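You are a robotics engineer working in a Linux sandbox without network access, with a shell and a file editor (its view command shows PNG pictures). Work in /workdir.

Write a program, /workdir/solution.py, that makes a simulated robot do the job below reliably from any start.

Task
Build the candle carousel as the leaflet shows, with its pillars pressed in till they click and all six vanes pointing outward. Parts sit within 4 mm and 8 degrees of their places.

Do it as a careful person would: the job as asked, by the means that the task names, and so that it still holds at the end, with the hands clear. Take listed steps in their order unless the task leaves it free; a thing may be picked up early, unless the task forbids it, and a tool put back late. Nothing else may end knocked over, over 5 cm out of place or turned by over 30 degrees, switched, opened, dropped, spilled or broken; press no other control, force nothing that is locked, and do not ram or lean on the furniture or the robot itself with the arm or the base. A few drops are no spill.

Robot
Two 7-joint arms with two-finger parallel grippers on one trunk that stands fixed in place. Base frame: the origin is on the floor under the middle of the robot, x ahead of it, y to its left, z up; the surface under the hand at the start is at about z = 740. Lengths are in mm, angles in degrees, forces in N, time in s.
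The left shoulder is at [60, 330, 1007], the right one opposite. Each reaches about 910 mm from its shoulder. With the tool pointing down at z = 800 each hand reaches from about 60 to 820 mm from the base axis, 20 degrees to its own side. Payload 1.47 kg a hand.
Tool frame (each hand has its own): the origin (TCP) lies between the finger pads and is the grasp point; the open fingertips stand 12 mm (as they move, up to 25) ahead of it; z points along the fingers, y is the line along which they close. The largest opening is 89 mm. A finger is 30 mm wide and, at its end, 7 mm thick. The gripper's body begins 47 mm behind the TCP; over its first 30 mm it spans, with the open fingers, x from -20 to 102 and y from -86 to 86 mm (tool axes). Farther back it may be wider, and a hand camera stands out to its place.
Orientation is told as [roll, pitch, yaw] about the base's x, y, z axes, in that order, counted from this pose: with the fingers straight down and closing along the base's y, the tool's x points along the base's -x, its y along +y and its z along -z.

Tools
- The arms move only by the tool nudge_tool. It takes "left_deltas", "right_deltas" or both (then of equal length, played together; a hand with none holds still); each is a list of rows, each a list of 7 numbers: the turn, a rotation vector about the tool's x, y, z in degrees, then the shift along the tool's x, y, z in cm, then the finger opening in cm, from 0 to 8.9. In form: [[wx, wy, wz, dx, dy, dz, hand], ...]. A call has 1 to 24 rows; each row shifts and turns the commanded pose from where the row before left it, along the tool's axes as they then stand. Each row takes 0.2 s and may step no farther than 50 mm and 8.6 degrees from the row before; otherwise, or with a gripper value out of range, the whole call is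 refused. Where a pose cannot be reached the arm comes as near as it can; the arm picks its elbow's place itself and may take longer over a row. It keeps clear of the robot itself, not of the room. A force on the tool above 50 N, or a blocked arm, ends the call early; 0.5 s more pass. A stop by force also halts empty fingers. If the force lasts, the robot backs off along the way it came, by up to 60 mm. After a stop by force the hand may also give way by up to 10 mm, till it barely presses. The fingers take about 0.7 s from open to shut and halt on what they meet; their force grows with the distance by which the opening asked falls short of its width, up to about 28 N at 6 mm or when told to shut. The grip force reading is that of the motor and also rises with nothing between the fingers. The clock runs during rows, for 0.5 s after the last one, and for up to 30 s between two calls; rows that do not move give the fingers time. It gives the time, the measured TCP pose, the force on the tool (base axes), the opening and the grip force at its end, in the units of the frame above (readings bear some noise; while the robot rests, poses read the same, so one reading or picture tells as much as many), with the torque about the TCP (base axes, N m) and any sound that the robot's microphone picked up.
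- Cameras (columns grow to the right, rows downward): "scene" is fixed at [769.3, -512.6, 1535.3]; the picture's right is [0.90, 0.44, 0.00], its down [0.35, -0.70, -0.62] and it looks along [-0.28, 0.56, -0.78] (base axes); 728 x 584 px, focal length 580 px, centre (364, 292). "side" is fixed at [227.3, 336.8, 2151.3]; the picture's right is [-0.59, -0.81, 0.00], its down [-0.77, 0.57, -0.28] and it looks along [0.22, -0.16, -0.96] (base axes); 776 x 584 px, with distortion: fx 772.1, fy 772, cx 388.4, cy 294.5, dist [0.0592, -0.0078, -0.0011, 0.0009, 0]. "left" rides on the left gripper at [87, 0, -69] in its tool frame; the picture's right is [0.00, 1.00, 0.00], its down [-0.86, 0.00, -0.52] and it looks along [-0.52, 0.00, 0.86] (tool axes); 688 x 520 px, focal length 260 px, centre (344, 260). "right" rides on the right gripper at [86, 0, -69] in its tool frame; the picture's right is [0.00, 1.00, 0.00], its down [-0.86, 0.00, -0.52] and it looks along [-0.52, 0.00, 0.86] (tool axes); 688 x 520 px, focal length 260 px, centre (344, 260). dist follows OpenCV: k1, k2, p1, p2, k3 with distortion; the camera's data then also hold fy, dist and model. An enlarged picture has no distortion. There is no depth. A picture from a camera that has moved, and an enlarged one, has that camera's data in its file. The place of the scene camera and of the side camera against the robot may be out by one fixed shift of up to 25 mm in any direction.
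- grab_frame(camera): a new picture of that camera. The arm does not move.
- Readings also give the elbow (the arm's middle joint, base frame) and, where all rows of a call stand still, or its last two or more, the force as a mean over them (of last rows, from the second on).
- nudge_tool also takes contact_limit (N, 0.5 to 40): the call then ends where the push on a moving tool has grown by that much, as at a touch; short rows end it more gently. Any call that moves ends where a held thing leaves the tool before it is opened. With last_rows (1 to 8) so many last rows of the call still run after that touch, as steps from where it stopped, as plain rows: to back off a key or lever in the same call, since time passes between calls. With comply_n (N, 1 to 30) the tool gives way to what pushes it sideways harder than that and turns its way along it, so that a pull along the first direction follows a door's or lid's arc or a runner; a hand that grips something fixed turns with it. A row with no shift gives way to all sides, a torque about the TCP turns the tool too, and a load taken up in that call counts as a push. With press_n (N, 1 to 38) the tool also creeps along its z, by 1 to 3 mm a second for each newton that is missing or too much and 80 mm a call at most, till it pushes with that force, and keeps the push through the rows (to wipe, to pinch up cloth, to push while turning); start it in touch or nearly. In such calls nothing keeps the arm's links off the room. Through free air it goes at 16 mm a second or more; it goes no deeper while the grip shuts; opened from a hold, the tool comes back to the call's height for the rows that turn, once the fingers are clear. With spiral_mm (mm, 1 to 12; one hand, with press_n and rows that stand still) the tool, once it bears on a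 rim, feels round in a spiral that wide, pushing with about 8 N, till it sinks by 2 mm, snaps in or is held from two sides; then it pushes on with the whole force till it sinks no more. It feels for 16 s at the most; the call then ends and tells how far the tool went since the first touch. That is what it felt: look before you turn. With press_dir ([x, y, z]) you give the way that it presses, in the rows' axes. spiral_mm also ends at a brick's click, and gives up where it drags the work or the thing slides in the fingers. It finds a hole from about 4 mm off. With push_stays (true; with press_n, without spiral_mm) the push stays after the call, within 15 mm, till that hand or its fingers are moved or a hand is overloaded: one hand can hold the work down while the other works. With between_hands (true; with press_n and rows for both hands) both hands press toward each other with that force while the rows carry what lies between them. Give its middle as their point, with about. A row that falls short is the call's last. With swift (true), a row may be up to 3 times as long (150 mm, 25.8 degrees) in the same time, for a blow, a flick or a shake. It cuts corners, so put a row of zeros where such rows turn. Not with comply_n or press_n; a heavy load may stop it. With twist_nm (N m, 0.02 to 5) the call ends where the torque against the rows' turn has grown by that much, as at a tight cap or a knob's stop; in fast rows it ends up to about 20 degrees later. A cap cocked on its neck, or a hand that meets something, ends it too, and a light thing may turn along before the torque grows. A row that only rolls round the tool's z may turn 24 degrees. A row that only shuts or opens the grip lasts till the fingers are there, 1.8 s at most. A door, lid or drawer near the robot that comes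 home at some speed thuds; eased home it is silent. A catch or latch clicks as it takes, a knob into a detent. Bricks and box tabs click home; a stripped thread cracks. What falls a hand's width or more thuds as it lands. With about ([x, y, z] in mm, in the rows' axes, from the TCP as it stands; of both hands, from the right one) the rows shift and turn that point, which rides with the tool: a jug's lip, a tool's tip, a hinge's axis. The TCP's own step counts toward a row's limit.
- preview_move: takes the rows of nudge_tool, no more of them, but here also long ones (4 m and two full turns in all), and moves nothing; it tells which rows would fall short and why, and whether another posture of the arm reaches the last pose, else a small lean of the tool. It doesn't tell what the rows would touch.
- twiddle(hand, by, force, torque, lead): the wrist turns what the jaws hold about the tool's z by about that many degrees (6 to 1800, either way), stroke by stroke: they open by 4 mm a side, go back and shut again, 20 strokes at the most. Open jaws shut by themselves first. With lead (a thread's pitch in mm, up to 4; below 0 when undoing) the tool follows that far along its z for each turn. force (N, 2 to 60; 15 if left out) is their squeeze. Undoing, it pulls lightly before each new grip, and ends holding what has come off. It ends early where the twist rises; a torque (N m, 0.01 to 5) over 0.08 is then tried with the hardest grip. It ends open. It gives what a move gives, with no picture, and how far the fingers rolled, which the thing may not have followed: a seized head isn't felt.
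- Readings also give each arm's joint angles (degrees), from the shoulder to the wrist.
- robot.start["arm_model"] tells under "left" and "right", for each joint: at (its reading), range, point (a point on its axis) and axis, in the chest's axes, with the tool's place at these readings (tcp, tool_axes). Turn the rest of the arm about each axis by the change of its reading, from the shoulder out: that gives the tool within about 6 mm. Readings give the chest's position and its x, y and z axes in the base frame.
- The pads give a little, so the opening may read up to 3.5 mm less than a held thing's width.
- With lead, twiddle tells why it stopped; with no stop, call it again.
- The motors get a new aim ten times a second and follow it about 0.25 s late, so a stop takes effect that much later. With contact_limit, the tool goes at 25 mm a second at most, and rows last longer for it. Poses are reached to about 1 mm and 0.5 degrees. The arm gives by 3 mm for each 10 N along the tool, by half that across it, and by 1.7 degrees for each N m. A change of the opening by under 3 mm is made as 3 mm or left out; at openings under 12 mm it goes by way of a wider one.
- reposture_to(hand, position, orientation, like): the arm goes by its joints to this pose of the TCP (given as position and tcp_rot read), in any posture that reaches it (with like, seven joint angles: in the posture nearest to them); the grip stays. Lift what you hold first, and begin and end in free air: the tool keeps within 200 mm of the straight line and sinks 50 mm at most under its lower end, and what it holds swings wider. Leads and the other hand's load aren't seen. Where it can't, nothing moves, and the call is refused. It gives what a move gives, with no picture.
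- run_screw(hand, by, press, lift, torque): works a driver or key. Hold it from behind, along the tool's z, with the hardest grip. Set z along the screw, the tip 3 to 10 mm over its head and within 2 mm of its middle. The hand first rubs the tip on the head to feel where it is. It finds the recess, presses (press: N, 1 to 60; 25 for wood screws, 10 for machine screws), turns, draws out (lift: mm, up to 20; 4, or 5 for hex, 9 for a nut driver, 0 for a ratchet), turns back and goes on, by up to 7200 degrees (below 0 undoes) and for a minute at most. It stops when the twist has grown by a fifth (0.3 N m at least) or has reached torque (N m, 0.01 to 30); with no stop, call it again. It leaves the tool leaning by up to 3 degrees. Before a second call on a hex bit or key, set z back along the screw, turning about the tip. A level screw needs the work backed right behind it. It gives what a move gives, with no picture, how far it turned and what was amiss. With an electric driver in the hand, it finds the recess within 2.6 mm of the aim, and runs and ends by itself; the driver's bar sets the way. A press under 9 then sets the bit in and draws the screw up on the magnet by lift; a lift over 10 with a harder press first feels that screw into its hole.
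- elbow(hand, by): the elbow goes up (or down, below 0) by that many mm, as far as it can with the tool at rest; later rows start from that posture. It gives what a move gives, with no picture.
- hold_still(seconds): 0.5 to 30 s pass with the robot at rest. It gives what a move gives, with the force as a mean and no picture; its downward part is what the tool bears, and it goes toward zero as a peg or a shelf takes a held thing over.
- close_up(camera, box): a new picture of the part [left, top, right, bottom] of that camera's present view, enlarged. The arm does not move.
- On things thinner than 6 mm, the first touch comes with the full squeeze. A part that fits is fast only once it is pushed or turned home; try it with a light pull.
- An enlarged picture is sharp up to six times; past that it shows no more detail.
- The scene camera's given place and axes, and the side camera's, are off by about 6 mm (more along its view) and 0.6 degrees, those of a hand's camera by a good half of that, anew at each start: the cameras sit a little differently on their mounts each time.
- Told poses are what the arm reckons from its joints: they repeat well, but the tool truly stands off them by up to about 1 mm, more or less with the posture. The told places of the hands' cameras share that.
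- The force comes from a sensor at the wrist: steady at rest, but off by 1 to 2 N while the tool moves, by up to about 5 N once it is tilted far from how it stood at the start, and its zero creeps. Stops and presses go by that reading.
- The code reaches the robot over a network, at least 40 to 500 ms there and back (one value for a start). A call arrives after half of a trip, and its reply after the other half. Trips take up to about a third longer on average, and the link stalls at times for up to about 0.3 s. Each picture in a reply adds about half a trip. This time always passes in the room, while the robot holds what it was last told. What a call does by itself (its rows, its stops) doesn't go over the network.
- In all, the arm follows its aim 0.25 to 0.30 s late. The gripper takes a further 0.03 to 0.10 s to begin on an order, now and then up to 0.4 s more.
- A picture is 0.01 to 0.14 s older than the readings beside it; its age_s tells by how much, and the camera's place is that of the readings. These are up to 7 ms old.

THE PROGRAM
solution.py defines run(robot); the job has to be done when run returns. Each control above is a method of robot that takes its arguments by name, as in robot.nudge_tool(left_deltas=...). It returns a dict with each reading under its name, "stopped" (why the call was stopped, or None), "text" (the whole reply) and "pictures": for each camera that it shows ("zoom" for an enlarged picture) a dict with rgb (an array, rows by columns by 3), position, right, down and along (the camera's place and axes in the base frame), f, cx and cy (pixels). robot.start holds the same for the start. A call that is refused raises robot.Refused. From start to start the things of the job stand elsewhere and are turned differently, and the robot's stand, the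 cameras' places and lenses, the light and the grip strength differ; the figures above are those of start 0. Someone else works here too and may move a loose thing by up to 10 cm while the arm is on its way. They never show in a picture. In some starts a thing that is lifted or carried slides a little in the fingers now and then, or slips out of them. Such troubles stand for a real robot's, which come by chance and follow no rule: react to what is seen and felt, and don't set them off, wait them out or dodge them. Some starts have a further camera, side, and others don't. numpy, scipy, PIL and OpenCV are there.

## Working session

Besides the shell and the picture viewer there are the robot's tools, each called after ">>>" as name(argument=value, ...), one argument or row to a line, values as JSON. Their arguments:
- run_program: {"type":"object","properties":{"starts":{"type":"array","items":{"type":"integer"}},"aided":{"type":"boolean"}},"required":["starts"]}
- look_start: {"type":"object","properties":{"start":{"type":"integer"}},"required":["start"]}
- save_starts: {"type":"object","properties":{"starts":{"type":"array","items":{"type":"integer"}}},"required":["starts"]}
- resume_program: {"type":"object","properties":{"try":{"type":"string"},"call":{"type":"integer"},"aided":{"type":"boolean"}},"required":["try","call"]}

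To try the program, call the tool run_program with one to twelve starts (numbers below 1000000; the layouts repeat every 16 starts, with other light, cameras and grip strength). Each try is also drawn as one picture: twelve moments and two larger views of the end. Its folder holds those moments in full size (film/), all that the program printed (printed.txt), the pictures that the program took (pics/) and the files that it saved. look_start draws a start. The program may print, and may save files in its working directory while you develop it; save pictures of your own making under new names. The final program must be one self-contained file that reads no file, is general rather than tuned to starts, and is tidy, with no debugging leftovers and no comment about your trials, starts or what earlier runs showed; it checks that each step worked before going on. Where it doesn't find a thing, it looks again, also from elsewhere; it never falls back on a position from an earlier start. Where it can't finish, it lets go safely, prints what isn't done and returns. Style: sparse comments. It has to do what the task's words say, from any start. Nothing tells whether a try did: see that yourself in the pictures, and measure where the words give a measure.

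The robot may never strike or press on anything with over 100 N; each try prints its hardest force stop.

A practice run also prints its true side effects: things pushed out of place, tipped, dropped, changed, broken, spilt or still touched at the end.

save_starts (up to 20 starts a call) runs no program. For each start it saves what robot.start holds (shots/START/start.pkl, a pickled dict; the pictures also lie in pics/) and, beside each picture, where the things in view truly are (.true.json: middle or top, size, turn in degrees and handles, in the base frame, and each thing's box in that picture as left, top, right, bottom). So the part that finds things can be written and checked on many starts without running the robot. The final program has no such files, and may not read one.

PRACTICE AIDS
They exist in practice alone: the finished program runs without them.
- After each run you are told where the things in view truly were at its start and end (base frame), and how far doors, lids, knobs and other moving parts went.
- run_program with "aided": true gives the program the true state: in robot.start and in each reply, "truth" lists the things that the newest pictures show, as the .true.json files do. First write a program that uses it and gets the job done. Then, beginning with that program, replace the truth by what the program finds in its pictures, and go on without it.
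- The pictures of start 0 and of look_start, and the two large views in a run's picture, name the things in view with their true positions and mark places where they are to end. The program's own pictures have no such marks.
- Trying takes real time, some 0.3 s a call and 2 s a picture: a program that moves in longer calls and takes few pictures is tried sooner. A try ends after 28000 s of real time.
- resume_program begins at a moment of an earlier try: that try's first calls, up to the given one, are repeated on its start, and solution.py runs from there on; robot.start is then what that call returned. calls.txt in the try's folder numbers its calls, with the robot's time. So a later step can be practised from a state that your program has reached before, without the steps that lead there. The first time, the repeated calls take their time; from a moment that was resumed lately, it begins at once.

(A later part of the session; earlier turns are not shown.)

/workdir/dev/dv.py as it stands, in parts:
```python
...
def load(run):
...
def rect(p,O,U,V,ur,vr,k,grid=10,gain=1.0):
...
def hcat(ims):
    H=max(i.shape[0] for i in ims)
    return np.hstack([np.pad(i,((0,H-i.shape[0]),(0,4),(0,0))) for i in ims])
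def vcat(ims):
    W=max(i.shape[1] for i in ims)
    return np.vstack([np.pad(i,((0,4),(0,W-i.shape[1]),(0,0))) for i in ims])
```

```bash
cd /workdir; cat src/10_geom.py src/20_parts.py src/30_kin.py
```

```text
"""Builds the candle carousel in the leaflet's order with two arms and their hand cameras.

Lengths are in mm and angles in degrees. A pose is a 4 x 4 matrix in the robot's base frame.
"""
import cv2
import numpy as np
from scipy.optimize import least_squares
from scipy.spatial import ConvexHull
from scipy.spatial.transform import Rotation

X, Y, Z = np.eye(3)
DOWN = np.diag([-1.0, 1.0, -1.0])
norm = np.linalg.norm


class Setback(Exception):
    """A step did not work; the caller may look again and retry."""


# ---------------------------------------------------------------- geometry

def unit(v):
    v = np.asarray(v, float)
    return v / np.maximum(norm(v, axis=-1, keepdims=True), 1e-12)


def turn(axis, degrees):
    x, y, z = axis
    k = np.array([[0, -z, y], [z, 0, -x], [-y, x, 0.0]])
    a = np.radians(degrees)[..., None, None]
    return np.eye(3) + np.sin(a) * k + (1 - np.cos(a)) * (k @ k)


def spin(rotvec):
    return Rotation.from_rotvec(rotvec, degrees=True).as_matrix()


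def rotvec(r):
    return Rotation.from_matrix(r).as_rotvec(degrees=True)


def pose(r=np.eye(3), p=(0, 0, 0)):
    r, p = np.asarray(r, float), np.asarray(p, float)
    t = np.zeros(np.broadcast_shapes(r.shape[:-2], p.shape[:-1]) + (4, 4))
    t[..., :3, :3], t[..., :3, 3], t[..., 3, 3] = r, p, 1
    return t


def upright(p, yaw=0.0):
    return pose(turn(Z, yaw), p)


def inv(t):
    r = np.swapaxes(t[..., :3, :3], -1, -2)
    return pose(r, -(r @ t[..., :3, 3:])[..., 0])


def apply(t, points):
    points = np.asarray(points, float)
    if points.ndim == 1:
        return t[..., :3, :3] @ points + t[..., :3, 3]
    return points @ np.swapaxes(t[..., :3, :3], -1, -2) + t[..., None, :3, 3]


def shifted(t, by):
    return pose(p=by) @ t


def backed(t, by):
    return t @ pose(p=-np.multiply.outer(by, Z))


def polar(radius, degrees, z=0.0):
    a = np.radians(degrees)
    return np.stack(np.broadcast_arrays(radius * np.cos(a), radius * np.sin(a), z), -1)


def heading(v):
    return np.degrees(np.arctan2(v[..., 1], v[..., 0]))


def between(a, b):
    return np.degrees(np.arccos(np.clip(np.sum(unit(a) * unit(b), -1), -1, 1)))


def angle_about(axis, a, b):
    return np.degrees(np.arctan2(np.sum(np.cross(a, b) * axis, -1),
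                                 np.sum(a * b, -1) - np.sum(a * axis, -1) * np.sum(b * axis, -1)))


def swing(a, b):
    """The least rotation that takes direction a to direction b."""
    return spin(unit(np.cross(a, b) + 1e-9 * X) * between(a, b))


def wrapped(degrees, period=360.0):
    return (degrees + period / 2) % period - period / 2


def grid(*axes):
    return np.stack(np.meshgrid(*axes, indexing="ij"), -1).reshape(-1, len(axes)).astype(float)


def thinned(items, most):
    return items[np.linspace(0, len(items) - 1, min(most, len(items))).astype(int)]


# ---------------------------------------------------------------- the parts, as unions of convex pieces

COLOURS = RED, GREEN, BROWN, WOOD, PALE, WHITE, TABLE, ANY = range(8)
TABLE_Z, BOARD, BASE_TOP, PILLAR_RING, CUP_RING = 740.0, 18.0, 20.0, 66.0, 88.0


class Piece:
    def __init__(self, vertices, colour=ANY):
        self.vertices, self.colour = np.asarray(vertices, float), colour
        self.hull = ConvexHull(self.vertices)
        self.planes = np.unique(self.hull.equations.round(4), axis=0)

    def outside(self, points):
        return (points @ self.planes[:, :3].T + self.planes[:, 3]).max(-1)

    def hides(self, eye, points):
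        at_eye = self.planes[:, :3] @ eye + self.planes[:, 3]
        rate = (points - eye) @ self.planes[:, :3].T
        t = -at_eye / np.where(np.abs(rate) < 1e-9, 1e-9, rate)
        return np.where(rate < 0, t, 0).max(1) < np.where(rate >= 0, t, 1).min(1).clip(max=1)

    def edges(self, spacing):
        """Rows of point, tangent and the normals of the two faces that meet there."""
        rows, normals = [], self.hull.equations[:, :3]
        for i, (face, others) in enumerate(zip(self.hull.simplices, self.hull.neighbors)):
            for k, j in enumerate(others):
                if i < j and normals[i] @ normals[j] < 0.9999:
                    a, b = self.vertices[np.delete(face, k)]
                    n = int(np.ceil(norm(b - a) / spacing))
                    rows += [[a + (b - a) * (s + 0.5) / n, unit(b - a), normals[i], normals[j]] for s in range(n)]
        return np.array(rows)

    def skin(self, spacing, rng):
        """Rows of point and normal, spread over the surface."""
        corners = self.vertices[self.hull.simplices]
        area = norm(np.cross(corners[:, 1] - corners[:, 0], corners[:, 2] - corners[:, 0]), axis=1) / 2
        faces = rng.choice(len(area), int(area.sum() / spacing ** 2) + 8, p=area / area.sum())
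        points = np.einsum("nk,nkj->nj", rng.dirichlet(np.ones(3), len(faces)), corners[faces])
        return np.stack([points, self.hull.equations[faces, :3]], 1)


def lathe(profile, colour=ANY, at=(0, 0, 0), sides=32):
    return Piece(np.concatenate([polar(r, np.arange(sides) * 360 / sides, z) for r, z in profile]) + at, colour)


def block(xs, ys, zs, colour=ANY):
    return Piece(grid(xs, ys, zs), colour)


def hole(centre, radius, square_at=None):
    """Edge rows for the dark mouth of a hole in a face that looks up."""
    if square_at is None:
        a = np.arange(0, 360, 20.0)
        points = polar(radius, a)
    else:
        a = np.repeat(np.arange(4) * 90.0, 4) + square_at
        points = polar(radius, a) + polar(radius, a + 90) * np.tile([-0.66, -0.22, 0.22, 0.66], 4)[:, None]
    up = np.tile(Z, (len(a), 1))
    return np.stack([points + centre, polar(1, a + 90), up, up], 1)


class Shape:
    """A part. Its z axis points up when it is in place; `order` is its symmetry about z (0: round)."""

    def __init__(self, name, pieces, holes=(), order=0, spacing=1.5):
        self.name, self.pieces, self.order = name, pieces, order
        rng = np.random.default_rng(0)
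        edges, skin, colours = [], [], []
        for piece in pieces:
            rest = [other for other in pieces if other is not piece]
            e, s = piece.edges(spacing), piece.skin(spacing, rng)
            for other in rest:
                e = e[other.outside(e[:, 0]) > (0.05 if other.colour == piece.colour else -0.05) - (e[:, 1, 2] ** 2 > 0.5) * 0.04]
                s = s[other.outside(s[:, 0]) > 0.05]
            edges.append(e)
            skin.append(s)
            colours += [piece.colour] * len(s)
        self.edges = np.concatenate(edges + list(holes))
        self.mouth = np.arange(len(self.edges)) >= sum(map(len, edges))
        mixed = rng.permutation(len(colours))
        self.skin, self.colours = np.concatenate(skin)[mixed], np.array(colours)[mixed]
        self.corners = np.concatenate([piece.vertices for piece in pieces])
        self.middle = (self.corners.min(0) + self.corners.max(0)) / 2
        self.radius = norm(self.corners - self.middle, axis=1).max()
        points = np.concatenate([self.corners, self.edges[~self.mouth, 0], self.skin[:, 0]])
        self.cloud, self.sparse = (points[np.unique(points // cell, axis=0, return_index=True)[1]] for cell in (2.5, 7))


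def blade():
    half = [(5.0, 5.0), (61.5, 19.6), (64.2, 19.8), (66.5, 18.7), (67.9, 16.6), (70.4, 6.0), (70.9, 0.0)]
    flat = [(x, side * y, z) for x, y in half for side in (-1, 1) for z in (-1, 1)]
    return Piece(apply(BLADE, flat), PALE)


BLADE = pose(turn(X, 30.0), (0, 0, 11.5))
PILLAR_ANGLES, CUP_ANGLES = 45.0 + 90 * np.arange(4), 90.0 * np.arange(4)
TOADSTOOL_ANGLES, VANE_ANGLES = 120.0 * np.arange(3), 60.0 * np.arange(6)

BASE = Shape("base", [lathe([(108, -BASE_TOP), (108, -0.7), (107.3, 0)], PALE, sides=48)]
             + [lathe([(10.5, 0), (10.5, 16)], WOOD, at, 24) for at in polar(CUP_RING, CUP_ANGLES)],
             [hole(at, 4.05) for at in polar(PILLAR_RING, PILLAR_ANGLES, -1)] + [hole(-Z, 3.05)], 4, 3.0)
TURNTABLE = Shape("turntable", [lathe([(43, 0), (43, 11.5), (42.5, 12)], GREEN), lathe([(7, 12), (7, 61), (4, 66)], PALE),
                                lathe([(2.5, 66), (2.5, 144.3), (1.8, 145)], sides=16), lathe([(1.8, -16), (2.5, -15.3), (2.5, 0)], sides=16)],
                  [hole(at, 3.9) for at in polar(29, TOADSTOOL_ANGLES, 11)], 3)
TOADSTOOL = Shape("toadstool", [lathe([(12, 23.8), (12, 28.3), (9.8, 33.3), (5, 38.2)], RED), lathe([(7.5, 0), (5.6, 23.8)], WHITE),
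                                lathe([(2.8, -8.7), (3.5, -8), (3.5, 0)], WOOD, sides=16)], spacing=1.0)
PILLAR = Shape("pillar", [lathe([(8, 0), (8, 14), (5.5, 18)], BROWN), lathe([(5.5, 18), (7.2, 42), (5.3, 87)], BROWN),
                          lathe([(5.3, 87), (8, 92), (8, 105)], BROWN), lathe([(3.6, 105), (3.6, 115.5), (2.2, 117)], WOOD, sides=16),
                          lathe([(2.8, -12), (3.6, -11), (3.6, 0)], WOOD, sides=16)])
PLATE = Shape("top plate", [Piece([turn(Z, a) @ (64, y, z) for a in CUP_ANGLES for y in (-46, 46) for z in (0, 8)], PALE),
                            lathe([(12, 8), (12, 22)], BROWN)],
              [hole(at, 4.3) for at in polar(PILLAR_RING, PILLAR_ANGLES, 8)] + [hole(22 * Z, 3.5)], 4, 2.0)
CANDLE = Shape("candle", [lathe([(6.2, 0), (6.9, 1), (6.9, 67.5), (2, 74)], RED), lathe([(0.55, 74), (0.55, 79)], sides=8)])
HUB = Shape("hub", [lathe([(41, 0), (41, 11.5), (40.5, 12)], RED), lathe([(9, 12), (9, 29), (6, 33)], RED)],
            [hole(polar(30, a, 11), 3.8, a) for a in VANE_ANGLES], 6)
VANE = Shape("vane", [block((-5.9, 5.9), (-5.9, 5.9), (0, 19.9), WOOD), block((-3.5, 3.5), (-3.5, 3.5), (-10.7, 0), WOOD), blade()],
             order=1, spacing=1.0)
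TRAY = Shape("board", [block((-140, 140), (-140, 140), (0, BOARD), WOOD)], order=4, spacing=6.0)
LEAFLET = Shape("leaflet", [Piece(grid((0, 304), (-215, 215), (-3, 0)) @ turn(Y, -60.0).T, WHITE)], order=1, spacing=8.0)


# ---------------------------------------------------------------- the gripper and the arm's kinematics

def tip(opening):
    """How far the fingertips stand ahead of the TCP."""
    return np.sqrt(55 ** 2 - ((opening - 18) / 2) ** 2) - 30


def gripper_boxes(opening):
    """Boxes (x, y and z ranges) that cover the half of the gripper with y > 0; the first is the finger's pad."""
    h, t = opening / 2, tip(opening)
    return np.array([
        [-15.7, 15.7, h, h + 7.2, t - 40, t], [-13, 13, h + 1, h + 10.5, t - 40, t - 2.5],
        [-10, 10, h + 1, h + 14, t - 40, t - 6], [-14, 14, min(h + 2, 30), h + 19, -50, t - 36],
        [-7.5, 7.5, h + 10, h + 33, -50, t - 45], [-7.5, 7.5, h + 10, 55 + 0.75 * h, -70 - 0.4 * h, t - 54],
        [-25, 25, 0, 52, -62, -47], [-30, 30, 0, 52, -95, -62], [-38, 38, 0, 52, -190, -95],
        [-60, -30, 0, 20, -122, -79], [73, 111, 0, 15, -100, -62], [35, 85, 0, 6, -126, -85],
    ]).reshape(-1, 3, 2)


def box_distance(boxes, points):
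    """From points in the tool's frame to the nearest of the mirrored boxes; below 0 inside."""
    x, y, z = (np.float32(c) for c in (points[..., 0], np.abs(points[..., 1]), points[..., 2]))
    best = np.full(x.shape, 1e4, np.float32)
    for (x0, x1), (y0, y1), (z0, z1) in np.float32(boxes):
        dx, dz = np.maximum(x0 - x, x - x1), np.maximum(z0 - z, z - z1)
        dy = np.maximum(y0 - y, y - y1) if y0 else y - y1
        deep = np.maximum(np.maximum(dx, dy), dz)
        away = np.sqrt(np.maximum(dx, 0) ** 2 + np.maximum(dy, 0) ** 2 + np.maximum(dz, 0) ** 2)
        best = np.minimum(best, np.where(deep < 0, deep, away))
    return best


def gripper_points(opening):
    """Points on the boxes, dense at the fingertips."""
    points = []
    for i, (xs, ys, zs) in enumerate(gripper_boxes(opening)):
        n = (11, 2, 9) if i == 0 else (5, 2, 5) if i < 3 else (3, 3, 3)
        points.append(grid(*(np.linspace(*span, k) for span, k in zip((xs, ys, zs), n))))
    points = np.concatenate(points)
    return np.concatenate([points, points * (1, -1, 1)])


def two_turns(w1, w2, a, b, branch):
    """Angles such that turn(w1) @ turn(w2) @ a = b."""
    c, n = w1 @ w2, np.cross(w1, w2)
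    p, q = (c * (a @ w2) - b @ w1) / (c * c - 1), (c * (b @ w1) - a @ w2) / (c * c - 1)
    rest = (np.sum(a * a, -1) - p ** 2 - q ** 2 - 2 * p * q * c) / (n @ n)
    middle = p[..., None] * w1 + q[..., None] * w2 + branch * np.sqrt(np.maximum(rest, 0))[..., None] * n
    return angle_about(w1, middle, b), angle_about(w2, a, middle), rest >= 0


class Kinematics:
    """Closed-form postures of one arm, one for each angle of its last joint."""
    LAST = np.arange(-168.0, 169.0, 8.0)

    def __init__(self, model, chest, chest_axes):
        axes = np.array(chest_axes, float).T
        self.at = np.array(model["at"], float)
        self.low, self.high = np.array(model["range"], float).T
        self.points, self.axes = np.array(model["point"]) @ axes.T + chest, unit(np.array(model["axis"]) @ axes.T)
        self.tool = pose(spin(rotvec(axes @ np.array(model["tool_axes"]).T)), axes @ model["tcp"] + chest)
        self.shoulder = self.points[0]
        self.branch = min((1, -1), key=lambda b: norm(self.solve(self.tool, self.at[6], b)[0] - self.at[3:]))

    def solve(self, tool, last, branch):
        """Joints 4 to 7, the elbow, the wrist, the reach to spare and the upper arm's rotation."""
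        s, e, w = self.points[[0, 3, 5]]
        moved = tool @ inv(self.tool)
        hand = moved[..., :3, :3] @ turn(self.axes[6], self.at[6] - last)
        wrist = apply(moved, self.points[6]) + hand @ (w - self.points[6])
        upper, fore, span = norm(s - e), norm(w - e), norm(wrist - s, axis=-1)
        now = angle_about(self.axes[3], s - e, w - e)
        t4 = np.sign(now) * np.degrees(np.arccos(((upper ** 2 + fore ** 2 - span ** 2) / (2 * upper * fore)).clip(-1, 1))) - now
        r4 = turn(self.axes[3], t4)
        t5, t6, found = two_turns(self.axes[4], self.axes[5], ((s - wrist)[..., None, :] @ hand)[..., 0, :], (s - e) @ r4 + e - w, branch)
        r3 = hand @ np.swapaxes(r4 @ turn(self.axes[4], t5) @ turn(self.axes[5], t6), -1, -2)
        middle = (self.low + self.high)[3:] / 2
        q = wrapped(np.stack([t4, t5, t6, last - self.at[6] + 0 * t4], -1) + self.at[3:] - middle) + middle
        return q, r3 @ (e - s) + s, wrist, np.where(found, upper + fore - span, -100), r3

    def postures(self, tools):
        """For each pose and each last-joint angle: strain (inf if unfit), joints 4 to 7, elbow and wrist."""
        q, elbow, wrist, spare, _ = self.solve(tools[..., None, :, :], self.LAST, self.branch)
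        swivel = np.abs(angle_about(unit(wrist - self.shoulder), Z, elbow - self.shoulder))
        room = np.minimum(q - self.low[3:], self.high[3:] - q).min(-1)
        strain = (swivel / 35) ** 2 + (np.maximum(0, 45 - spare) / 25) ** 2 + (np.maximum(0, 30 - room) / 15) ** 2
        return np.where((spare > 9) & (room > 6) & (swivel < 55), strain, np.inf), q, elbow, wrist

    def best(self, tools):
        found = self.postures(tools)
        pick = found[0].argmin(-1)
        return [a[np.arange(len(tools)), pick] for a in found]

    def follows(self, tools, joints):
        """The joints 4 to 7 at the end of an easy, unbroken way through the poses, or None."""
        strain, q, _, _ = self.postures(tools)
        cost = strain[0] + (np.abs(q[0] - joints[3:]).max(-1) / 20) ** 2
        cost[np.abs(q[0] - joints[3:]).max(-1) > 70] = np.inf
        for k in range(1, len(tools)):
            jump = np.abs(q[k][:, None] - q[k - 1][None]).max(-1)
            cost = strain[k] + np.where(jump < 35, cost + (jump / 20) ** 2, np.inf).min(1)
        return q[-1][cost.argmin()] if np.isfinite(cost.min()) else None

    def joints(self, tool):
        last = self.best(tool[None])[1][0, 3]
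        q, _, _, _, r3 = self.solve(tool, last, self.branch)
        options = []
        for branch in (1, -1):
            t1, t2, _ = two_turns(self.axes[0], self.axes[1], self.axes[2], r3 @ self.axes[2], branch)
            t3 = angle_about(self.axes[2], self.axes[1], (r3 @ self.axes[1]) @ turn(self.axes[0], t1) @ turn(self.axes[1], t2))
            options.append(np.r_[wrapped(self.at[:3] + (t1, t2, t3)), q])
        return min(options, key=lambda j: abs(j[0]) + abs(j[2]))
```

```bash
cd /workdir; cat dev/lib0.py dev/dv.py dev/cal1.py dev/cal2.py truths.py mont.py
```

```text
import numpy as np, cv2
from scipy.spatial.transform import Rotation as Rot
R0=np.diag([-1.,1.,-1.])
def rpy(r,p,y): return Rot.from_euler('xyz',[r,p,y],degrees=True).as_matrix()@R0
class Bot:
    def __init__(s,robot):
        s.r=robot; s.last=robot.start
        s.p={h:np.array(robot.start[h+'_position']) for h in('left','right')}
        s.R={h:rpy(*robot.start[h+'_tcp_rot']) for h in('left','right')}
        s.g={h:min(89.,robot.start[h+'_grip_width']) for h in('left','right')}
    def sync(s,h):
        s.p[h]=np.array(s.last[h+'_position']); s.R[h]=rpy(*s.last[h+'_tcp_rot'])
    def move(s,h,p=None,R=None,g=None,step=40,rstep=8,hold=0,**kw):
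        p=s.p[h] if p is None else np.array(p,float); R=s.R[h] if R is None else R
        if g is not None: s.g[h]=g
        rv=Rot.from_matrix(s.R[h].T@R).as_rotvec(degrees=True)
        n=max(1,int(np.ceil(max(np.linalg.norm(p-s.p[h])/step,np.linalg.norm(rv)/rstep))))
        d=(p-s.p[h])/n; rows=[]; Rc=s.R[h]; dR=Rot.from_rotvec(rv/n,degrees=True).as_matrix()
        for i in range(n):
            rows.append([*map(float,rv/n),*map(float,Rc.T@d/10),s.g[h]/10]); Rc=Rc@dR
        rows+=[[0,0,0,0,0,0,s.g[h]/10]]*hold
        for i in range(0,len(rows),24):
            s.last=s.r.nudge_tool(**{h+'_deltas':rows[i:i+24]},**kw)
            if s.last['stopped']: break
        s.p[h]=p;s.R[h]=R
        e=np.array(s.last[h+'_position'])-p
        if s.last['stopped'] or np.linalg.norm(e)>2.5: print('  !',h,p.round(1),'err',e.round(1),s.last['stopped'])
        if s.last['stopped']: s.sync(h)
        return s.last
    def pic(s,c): return s.r.grab_frame(camera=c)['pictures'][c]
    def zoom(s,c,box): return s.r.close_up(camera=c,box=[int(round(b)) for b in box])['pictures']['zoom']
    def zoom_at(s,c,pic,P,half):
        u,v,z=proj(pic,np.array(P,float)); H,W=pic['rgb'].shape[:2]
        hh=max(half*pic['f']/z,H/12); hw=hh*W/H
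        u=np.clip(u,hw,W-hw);v=np.clip(v,hh,H-hh)
        return s.zoom(c,[u-hw,v-hh,u+hw,v+hh])
def proj(pic,P):
    d=P-pic['position']; z=d@pic['along']
    return pic['cx']+pic['f']*(d@pic['right'])/z, pic['cy']+pic['f']*(d@pic['down'])/z, z
import pickle
class Log:
    def __init__(s,robot): s.r=robot; s.start=robot.start; s.Refused=robot.Refused; s.log=[('start',{},s.strip(robot.start))]
    def strip(s,r):
        o={k:v for k,v in r.items() if k!='pictures'}
        o['pictures']={c:{a:b for a,b in p.items() if a!='rgb'} for c,p in r.get('pictures',{}).items()}
        return o
    def __getattr__(s,n):
        f=getattr(s.r,n)
        def g(**kw):
            r=f(**kw); s.log.append((n,kw,s.strip(r))); return r
        return g
    def save(s): pickle.dump(s.log,open('log.pkl','wb'))
def to_rpy(R): return [float(a) for a in Rot.from_matrix(R@R0).as_euler('xyz',degrees=True)]
def best_q(b,h,R,p):
    k=b.kin[h]; now=np.radians(b.last[h+'_joint angles']); best=(1e9,None)
    q7=np.radians(np.arange(-170,171,2.5))
    for w in (1,-1):
        for sh in (1,-1):
            q,ok,sl,e=k.ik(R,np.array(p,float),q7,w,sh)
            m=np.minimum(q-k.lo,k.hi-q).min(-1)
            side=1 if h=='left' else -1
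            c=0.3*np.abs(q-now).sum(-1)+np.maximum(0,0.3-m)*10+np.maximum(0,1250-e[:,2])/60+np.maximum(0,250-side*e[:,1])/100+np.where(ok&(m>0.03),0,1e9)
            i=c.argmin()
            if c[i]<best[0]: best=(c[i],q[i])
    return best[1]
def go(b,h,p,R):
    q=best_q(b,h,R,p)
    if q is None: print('unreachable',h,p); return None
    t=b.last['clock']
    try: b.last=b.r.reposture_to(hand=h,position=[float(x) for x in p],orientation=to_rpy(R),like=[float(x) for x in np.degrees(q)])
    except b.r.Refused as e:
        print('refused',h,p,e); return None
    b.p[h]=np.array(p,float); b.R[h]=R
    if 0: print(h,'dt %.1f'%(b.last['clock']-t),np.degrees(q).round(),b.last[h+'_joint angles'],(b.last[h+'_position']-b.p[h]).round(1),b.last['stopped'])
    return b.last
def mkbot(robot):
    L=Log(robot); b=Bot(L)
    b.kin={h:Kin(robot.start['arm_model'][h],np.array(robot.start['chest position']),robot.start['chest axes']) for h in('left','right')} if 'arm_model' in robot.start else None
    return b
CAM=np.array([87,0,-69.]); LOOK=np.array([-0.5169,0,0.8561])
def view_pose(P,dist,yaw,off):
    """camera looks at P from dist, view direction off degrees from straight down, toward azimuth yaw"""
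    R=rpy(0,-(off-31.1),yaw)
    return np.array(P)-R@LOOK*dist-R@CAM,R
def tipz(w): return -30+np.sqrt(55**2-((w-18)/2)**2)
def show(b,h,s,*keys):
    r=b.last; print(s,'t%.0f'%r['clock'],r[h+'_position'],'F',r[h+'_force'],'w',r[h+'_grip_width'],r[h+'_grip_force'],r['stopped'],{k:v for k,v in r.items() if k not in b.r.start and k not in('pictures',) and 'allow' not in k} or '')
import sys,pickle,glob,json,cv2,numpy as np
sys.path.insert(0,'/workdir/dev')
from scipy.spatial.transform import Rotation as Rot
from lib0 import rpy,proj
np.set_printoptions(suppress=True,precision=2,linewidth=170)
def load(run):
    d=glob.glob(f'/workdir/runs/{run:03d}_*')[0]
    log=pickle.load(open(d+'/log.pkl','rb'))
    files=sorted(f for f in glob.glob(d+'/pics/*.png') if not f.split('/')[-1].startswith('000'))
    out=[];last=log[0][2];i=0
    for n,kw,r in log[1:]:
        if 'left_position' in r: last=r
        for c,p in r['pictures'].items():
            p=dict(p);p['file']=files[i];p['n']=int(files[i].split('/')[-1][:3]);i+=1
            p['cam']=kw['camera'];p['zoom']=c=='zoom';p['state']=last;p['rgb']=cv2.imread(p['file'])[...,::-1].copy()
            out.append(p)
    return out,log
def cor(p,x):
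    x=np.array(x,float)
    M=np.array([p['right'],p['down'],p['along']]).T
    q=dict(p); q['position']=p['position']+M@x[:3]
    q['right'],q['down'],q['along']=(M@Rot.from_rotvec(x[3:6],degrees=True).as_matrix()).T
    return q
def rect(p,O,U,V,ur,vr,k,grid=10,gain=1.0):
    us=np.arange(ur[0],ur[1],1/k)+0.5/k; vs=np.arange(vr[1],vr[0],-1/k)-0.5/k
    P=np.array(O)+us[None,:,None]*np.array(U)+vs[:,None,None]*np.array(V)
    u,v,z=proj(p,P)
    im=cv2.remap(p['rgb'],(u-.5).astype('f4'),(v-.5).astype('f4'),cv2.INTER_LINEAR)[...,::-1]
    im=(255*(im/255.)**(1/gain)).astype('u1').copy(); ov=im.copy()
    for a in range(int(np.ceil(ur[0]/grid))*grid,int(ur[1])+1,grid):
        x=int((a-ur[0])*k); cv2.line(ov,(x,0),(x,im.shape[0]),(255,255,0),1)
    for a in range(int(np.ceil(vr[0]/grid))*grid,int(vr[1])+1,grid):
        y=int((vr[1]-a)*k); cv2.line(ov,(0,y),(im.shape[1],y),(255,255,0),1)
    im=cv2.addWeighted(im,0.65,ov,0.35,0)
    st=grid*int(np.ceil(30/(grid*k)))
    for a in range(int(np.ceil(ur[0]/st))*st,int(ur[1])+1,st): cv2.putText(im,str(a),(int((a-ur[0])*k)+1,10),0,0.35,(255,0,0),1)
    for a in range(int(np.ceil(vr[0]/st))*st,int(vr[1])+1,st): cv2.putText(im,str(a),(1,int((vr[1]-a)*k)-2),0,0.35,(255,0,0),1)
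    return im
def hcat(ims):
    H=max(i.shape[0] for i in ims)
    return np.hstack([np.pad(i,((0,H-i.shape[0]),(0,4),(0,0))) for i in ims])
def vcat(ims):
    W=max(i.shape[1] for i in ims)
    return np.vstack([np.pad(i,((0,4),(0,W-i.shape[1]),(0,0))) for i in ims])
from dv import *
from scipy.optimize import least_squares
pics,log=load(5)
C=np.array([465,62,757.]); yaw=np.radians(-93)
H=np.array([C]+[C+66*np.array([np.cos(a),np.sin(a),0]) for a in yaw+np.pi/4+np.arange(4)*np.pi/2])
def blob(p,P):
    u,v,z=proj(p,P); r=int(12*p['f']/z)
    g=p['rgb'].astype(float).mean(2); x0,y0=int(u)-r,int(v)-r
    if x0<0 or y0<0 or x0+2*r>=g.shape[1] or y0+2*r>=g.shape[0]: return None
    w=g[y0:y0+2*r,x0:x0+2*r]; bg=np.median(w); lo=np.percentile(w,1)
    n,l,st,c=cv2.connectedComponentsWithStats((w<lo+0.3*(bg-lo)).astype(np.uint8))
    if n<2: return None
    i=1+st[1:,4].argmax(); d=2*max(st[i,2],st[i,3])/2*z/p['f']
    if not 4<d<11: return None
    return c[i]+[x0,y0]+0.5,d
def cor(p,x):
    M=np.array([p['right'],p['down'],p['along']]).T
    q=dict(p); q['position']=p['position']+M@x[:3]
    q['right'],q['down'],q['along']=(M@Rot.from_rotvec(x[3:6],degrees=True).as_matrix()).T
    return q
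if __name__=='__main__':
  for h in('left','right'):
    obs=[]
    for p in pics:
        if p['zoom'] and p['cam']==h and p['n']<86:
            for i,P in enumerate(H):
                b=blob(p,P)
                if b: obs.append((p,i,*b))
            R=rpy(*p['state'][h+'_tcp_rot']); M=np.array([p['right'],p['down'],p['along']]).T
            print(p['n'],R.T@(p['position']-p['state'][h+'_position']),Rot.from_matrix(R.T@M).as_euler('zyx',degrees=True),[round(o[3],1) for o in obs if o[0] is p])
    def res(x):
        r=[]
        for p,i,uv,d in obs:
            u,v,z=proj(cor(p,x),x[6+3*i:9+3*i]); r+=[(u-uv[0])*z/p['f'],(v-uv[1])*z/p['f']]
        return np.array(r)
    s=least_squares(res,np.r_[np.zeros(6),H.ravel()],loss='soft_l1',f_scale=0.5)
    print(h,s.x[:6],'rms',s.fun.std()); X=s.x[6:].reshape(-1,3);print(X,np.linalg.norm(X-X[0],axis=1))
    print('sd',np.sqrt(np.diag(np.linalg.inv(s.jac.T@s.jac)))[:9]*s.fun.std())
    r=s.fun.reshape(-1,2)
    for n in sorted({o[0]['n'] for o in obs}):
        m=np.array([o[0]['n']==n for o in obs]); print(n,r[m].mean(0),r[m].std(0))
from cal1 import *
def holes(c): return np.array([c[:3]]+[c[:3]+66*np.array([np.cos(a),np.sin(a),0]) for a in c[3]+np.pi/4+np.arange(4)*np.pi/2])
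for run,c0,tmax in((5,[465,62,758,np.radians(-93)],86),(6,[512,113,758,-np.pi/2],70)):
  pics,log=load(run); c0=np.array(c0)
  for h in('left','right'):
    obs=[]
    for p in pics:
        if p['zoom'] and p['cam']==h and p['n']<tmax and p['f']<1290:
            for i,P in enumerate(holes(c0)):
                b=blob(p,P)
                if b: obs.append((p,i,*b))
    def res(x):
        r=[];H=holes(x[6:])
        for p,i,uv,d in obs:
            u,v,z=proj(cor(p,x),H[i]); r+=[(u-uv[0])*z/p['f'],(v-uv[1])*z/p['f']]
        return np.array(r)
    s=least_squares(res,np.r_[np.zeros(6),c0],loss='soft_l1',f_scale=0.5)
    print(h,[float(v) for v in s.x[:6].round(3)],'rms %.3f'%s.fun.std(),s.x[6:9],np.degrees(s.x[9]).round(2))
import json,glob,sys
def truth(s):
    out=[]
    for f in sorted(glob.glob(f'shots/{s}/pics/*.true.json')):
        for t in json.load(open(f))['things']:
            if not any(t['name']==o['name'] and t['centre']==o['centre'] for o in out): out.append(t)
    return sorted(out,key=lambda t:t['name'])
if __name__=='__main__':
  for s in map(int,sys.argv[1:]):
    print('==',s)
    for t in truth(s): print('  ',t['name'],t['centre'],t['size'],t['yaw'],t['tilt'],t['foot_top_z'],{k:v for k,v in t.items() if k not in('name','centre','size','yaw','tilt','foot_top_z','box')} or '')
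import sys,cv2,numpy as np,glob
# mont.py out cols scale files...
out,cols,sc=sys.argv[1],int(sys.argv[2]),float(sys.argv[3])
ims=[cv2.imread(f) for f in sys.argv[4:]]
H=max(i.shape[0] for i in ims);W=max(i.shape[1] for i in ims)
H,W=int(H*sc),int(W*sc)
rows=(len(ims)+cols-1)//cols
o=np.zeros((rows*H,cols*W,3),np.uint8)
for k,(i,f) in enumerate(zip(ims,sys.argv[4:])):
    i=cv2.resize(i,(int(i.shape[1]*sc),int(i.shape[0]*sc)),interpolation=cv2.INTER_AREA if sc<1 else cv2.INTER_CUBIC)
    cv2.putText(i,f.split('/')[-1][:-4],(3,14),0,0.45,(0,255,255),1)
    o[k//cols*H:k//cols*H+i.shape[0],k%cols*W:k%cols*W+i.shape[1]]=i
cv2.imwrite(out,o)
```

View /workdir/start0/pics/000_scene.png

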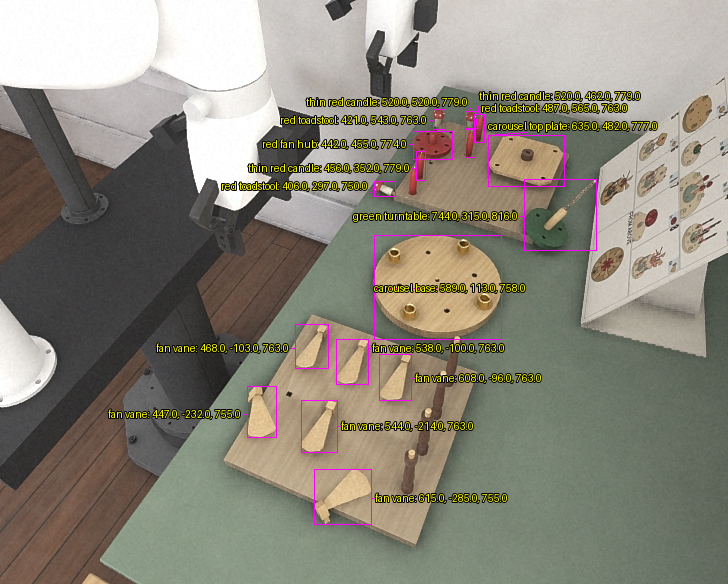

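```bash
cd /workdir; ls shots/3/pics; python3 mont.py v/a.png 2 1 shots/3/pics/000_scene.png shots/3/pics/000_side.png shots/3/pics/000_left.png shots/3/pics/000_right.png; cat dev/e5.py | head -60; python3 truths.py 3
```

```text
000_left.json
000_left.png
000_left.true.json
000_right.json
000_right.png
000_right.true.json
000_scene.json
000_scene.png
000_scene.true.json
000_side.json
000_side.png
000_side.true.json
def run(robot):
    b=mkbot(robot)
    try: main(b)
    finally: b.r.save()
def sh(b,h,s):
    r=b.last; ex={k:v for k,v in r.items() if k not in b.r.start and k not in('pictures','truth') and 'allow' not in k and 'mean force' not in k and 'stopped' not in k}
    print(s,r[h+'_position'],'F',r[h+'_force'],r[h+'_grip_width'],(r['stopped'] or '')[:130],ex or '')
def main(b):
    P=np.array([430,0,980.])
    for Rl,Rr,gap in ((rpy(0,-45,-90),rpy(0,-45,90),28),(rpy(0,0,0),rpy(0,-70,90),26),(rpy(0,-80,-70),rpy(0,-80,70)@Rot.from_euler('z',90,degrees=True).as_matrix(),8)):
        go(b,'left',P-Rl[:,2]*130,Rl); go(b,'right',P-Rr[:,2]*130,Rr)
        b.move('left',P-Rl[:,2]*(25+gap/2),g=12); b.move('right',P-Rr[:,2]*80,g=30)
        for d in (40,25,gap/2):
            b.move('right',P-Rr[:,2]*(25+d),step=10,contact_limit=5); sh(b,'right','d=%d'%d)
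        b.zoom_at('scene',b.pic('scene'),P,100)
        b.move('right',P-Rr[:,2]*130); b.move('left',P-Rl[:,2]*130)
    go(b,'right',[330,-400,1050],rpy(0,0,-50))
    T=np.array([498,431,776+25.])
    go(b,'left',T+[0,0,150],rpy(0,0,0)); b.move('left',T+[0,0,20],g=40); b.move('left',T,step=10); b.move('left',g=0,hold=4)
    b.move('left',T+[0,0,60],step=10); b.zoom('left',[284,260,404,350])
    b.r.hold_still(seconds=20); b.zoom('left',[284,260,404,350])
    b.zoom_at('scene',b.pic('scene'),T,90)
    b.move('left',T+[0,0,60]+[0,-100,100]);b.move('left',T+[0,0,60]); b.zoom('left',[284,260,404,350])
    b.move('left',T-[0,0,3],step=5,contact_limit=5); sh(b,'left','plate back'); b.move('left',g=40,hold=4); b.move('left',T+[0,0,200])
    T=np.array([465,62,764+25.])+[-88*np.sin(np.radians(92.6))*-1*-1,88*np.cos(np.radians(92.6))*-1,0]
    go(b,'left',T+[0,0,200],rpy(0,0,0)); b.move('left',T+[0,0,30],g=40); b.move('left',T,step=10,contact_limit=8); b.move('left',g=0,hold=4); sh(b,'left','cup')
    b.move('left',T+[20,0,0],step=5,contact_limit=15); sh(b,'left','drag')
    b.move('left',T+[70,0,0],step=5,contact_limit=15); sh(b,'left','drag')
    b.move('left',g=40,hold=4); b.move('left',b.p['left']+[0,0,100])
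== 3
   carousel base [591.0, 58.0, 758.0] [216.0, 216.0, 36.0] -132.0 0 [740.0, 776.0] 
   carousel top plate [723.0, 440.0, 777.0] [128.0, 128.0, 22.0] -93.0 0 [766.0, 788.0] 
   fan vane [484.0, -186.0, 755.0] [77.0, 35.0, 34.0] 22.0 35 [731.0, 780.0] 
   fan vane [524.0, -302.0, 763.0] [77.0, 35.0, 34.0] -87.0 3 [744.0, 783.0] 
   fan vane [587.0, -183.0, 763.0] [77.0, 35.0, 34.0] -87.0 3 [744.0, 783.0] 
   fan vane [593.0, -298.0, 763.0] [77.0, 35.0, 34.0] -87.0 3 [744.0, 783.0] 
   fan vane [657.0, -179.0, 763.0] [77.0, 35.0, 34.0] -87.0 3 [744.0, 783.0] 
   fan vane [753.0, -379.0, 755.0] [77.0, 35.0, 34.0] 24.0 29 [729.0, 780.0] 
   green turntable [735.0, 295.0, 823.0] [86.0, 86.0, 161.0] -93.0 0 [742.0, 903.0] 
   red fan hub [618.0, 312.0, 774.0] [82.0, 82.0, 33.0] -93.0 0 [758.0, 791.0] 
   red toadstool [551.0, 488.0, 772.0] [25.0, 25.0, 47.0] -93.0 0 [749.0, 796.0] 
   red toadstool [470.0, 483.0, 763.0] [25.0, 25.0, 47.0] 14.0 0 [740.0, 787.0] 
   red toadstool [492.0, 388.0, 750.0] [25.0, 25.0, 47.0] 89.0 78 [728.0, 772.0] 
   thin red candle [611.0, 484.0, 779.0] [14.0, 14.0, 74.0] -93.0 0 [742.0, 816.0] 
   thin red candle [607.0, 426.0, 779.0] [14.0, 14.0, 74.0] -93.0 0 [742.0, 816.0] 
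   thin red candle [537.0, 320.0, 779.0] [14.0, 14.0, 74.0] -93.0 0 [742.0, 816.0] 
```

View /workdir/v/a.png

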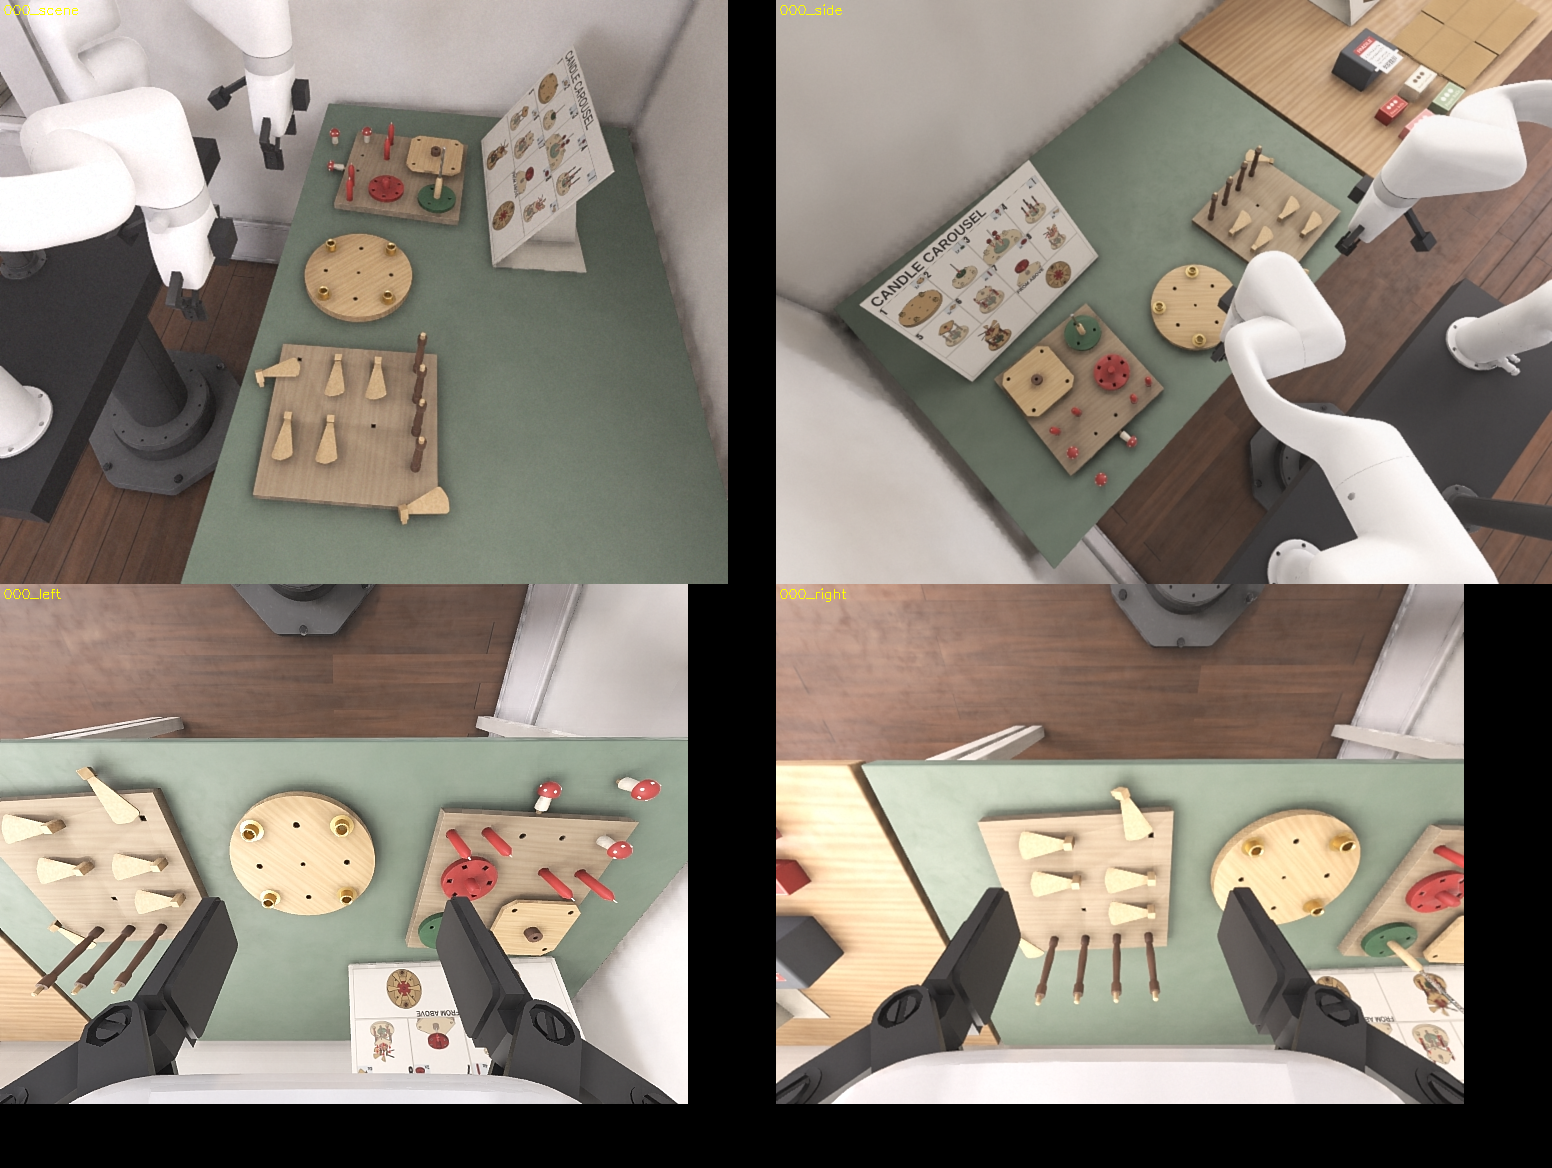

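```bash
cd /workdir; cat > dev/wall.py <<'E'
from dv import *
import json
ims=[]
for s in (0,3,5,9,12,15):
    st=pickle.load(open(f'/workdir/shots/{s}/start.pkl','rb'))
    p=st['pictures']['left']
    a=rect(p,[0,0,0],[1,0,0],[0,1,0],(100,700),(400,1100),0.45,100,1.5)
    b=rect(p,[0,0,740],[1,0,0],[0,1,0],(200,800),(400,1100),0.45,100)
    ims.append(vcat([a,b]))
    print(s,st['left_position'],st['right_position'],st['left_tcp_rot'],list(st['pictures']))
cv2.imwrite('/workdir/v/a.png',hcat(ims))
E
cd dev; python3 wall.py; grep -i -A3 "turntable" ../runs/007_start1/printed.txt | head -20; ls ../runs/007_start1
```

```text
0 [442.0, 239.2, 1039.6] [440.9, -140.3, 1066.8] [0.0, 0.0, 0.0] ['scene', 'right', 'left', 'side']
3 [448.0, 116.1, 1010.7] [417.8, -198.9, 1011.2] [0.0, 0.0, 0.0] ['scene', 'right', 'left', 'side']
5 [380.4, 91.1, 1077.0] [442.7, -270.8, 1038.8] [0.0, 0.0, 0.0] ['scene', 'right', 'left', 'side']
9 [359.1, 156.6, 1088.8] [610.6, -238.9, 993.8] [0.1, 0.0, 0.0] ['scene', 'right', 'left', 'side']
12 [420.7, 193.3, 1074.0] [417.4, -199.9, 1029.8] [0.0, 0.0, 0.1] ['scene', 'right', 'left', 'side']
15 [374.8, 271.7, 1091.7] [374.3, -114.6, 1088.8] [0.0, 0.1, 0.1] ['scene', 'right', 'left', 'side']
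turntable want 901.7 [512.3, 113.2, 903.2] F [0.1, -0.1, 0.5] 6.1 stopped in row 8 (left hand):  {'stopped in row 8 (left hand)': "the force on the tool changed by as much as was asked; the commanded pose now lies on the row's line, as far along as the tool got"}
   pressed [513.0, 112.2, 903.2] F [-0.1, 0.7, 7.5] 6.1  
   after [513.0, 112.2, 903.2] F [-0.1, 0.7, 7.5] 6.1  
  ! left [513.  112.2 933.2] err [-0.9  0.6 -3.7] None
--
{'name': 'green turntable', 'centre': [512.0, 113.0, 827.0], 'size': [86.0, 86.0, 161.0], 'yaw': -101.0, 'tilt': 0, 'foot_top_z': [746.0, 907.0]}
  ! left [ 511.9  113.2 1040. ] err [-0.3  1.4 -4.1] None
  ! left [502.5 140.6 830.9] err [-7.4 36.6  0.3] None
  ! left [502.5 140.6 815.9] err [-6.7 36.  15.6] stopped in row 3 (left hand): the force on the tool changed by as much as was asked; the commanded pose now lies on the row's line, as far along as the tool got
--
[{'name': 'red toadstool', 'centre': [352.0, 555.0, 750.0], 'size': [25.0, 25.0, 47.0], 'yaw': 78.0, 'tilt': 78, 'foot_top_z': [728.0, 772.0]}, {'name': 'red toadstool', 'centre': [307.0, 487.0, 763.0], 'size': [25.0, 25.0, 47.0], 'yaw': -14.0, 'tilt': 180, 'foot_top_z': [740.0, 787.0]}, {'name': 'red toadstool', 'centre': [487.0, 178.0, 770.0], 'size': [25.0, 25.0, 47.0], 'yaw': 68.0, 'tilt': 78, 'foot_top_z': [749.0, 791.0]}] [{'name': 'green turntable', 'centre': [512.0, 113.0, 827.0], 'size': [86.0, 86.0, 161.0], 'yaw': -101.0, 'tilt': 0, 'foot_top_z': [746.0, 907.0]}]
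unreachable right [np.float64(558.389507688401), np.float64(160.04789936475393), 1040]
  ! right [ 558.4  160.  1040. ] err [  3.9 -57.9  -0.8] None
  ! right [558.4 160.  887. ] err [  4.5 -57.4  -1.4] None
calls.txt
film
film.png
log.pkl
pics
printed.txt
solution.py
```

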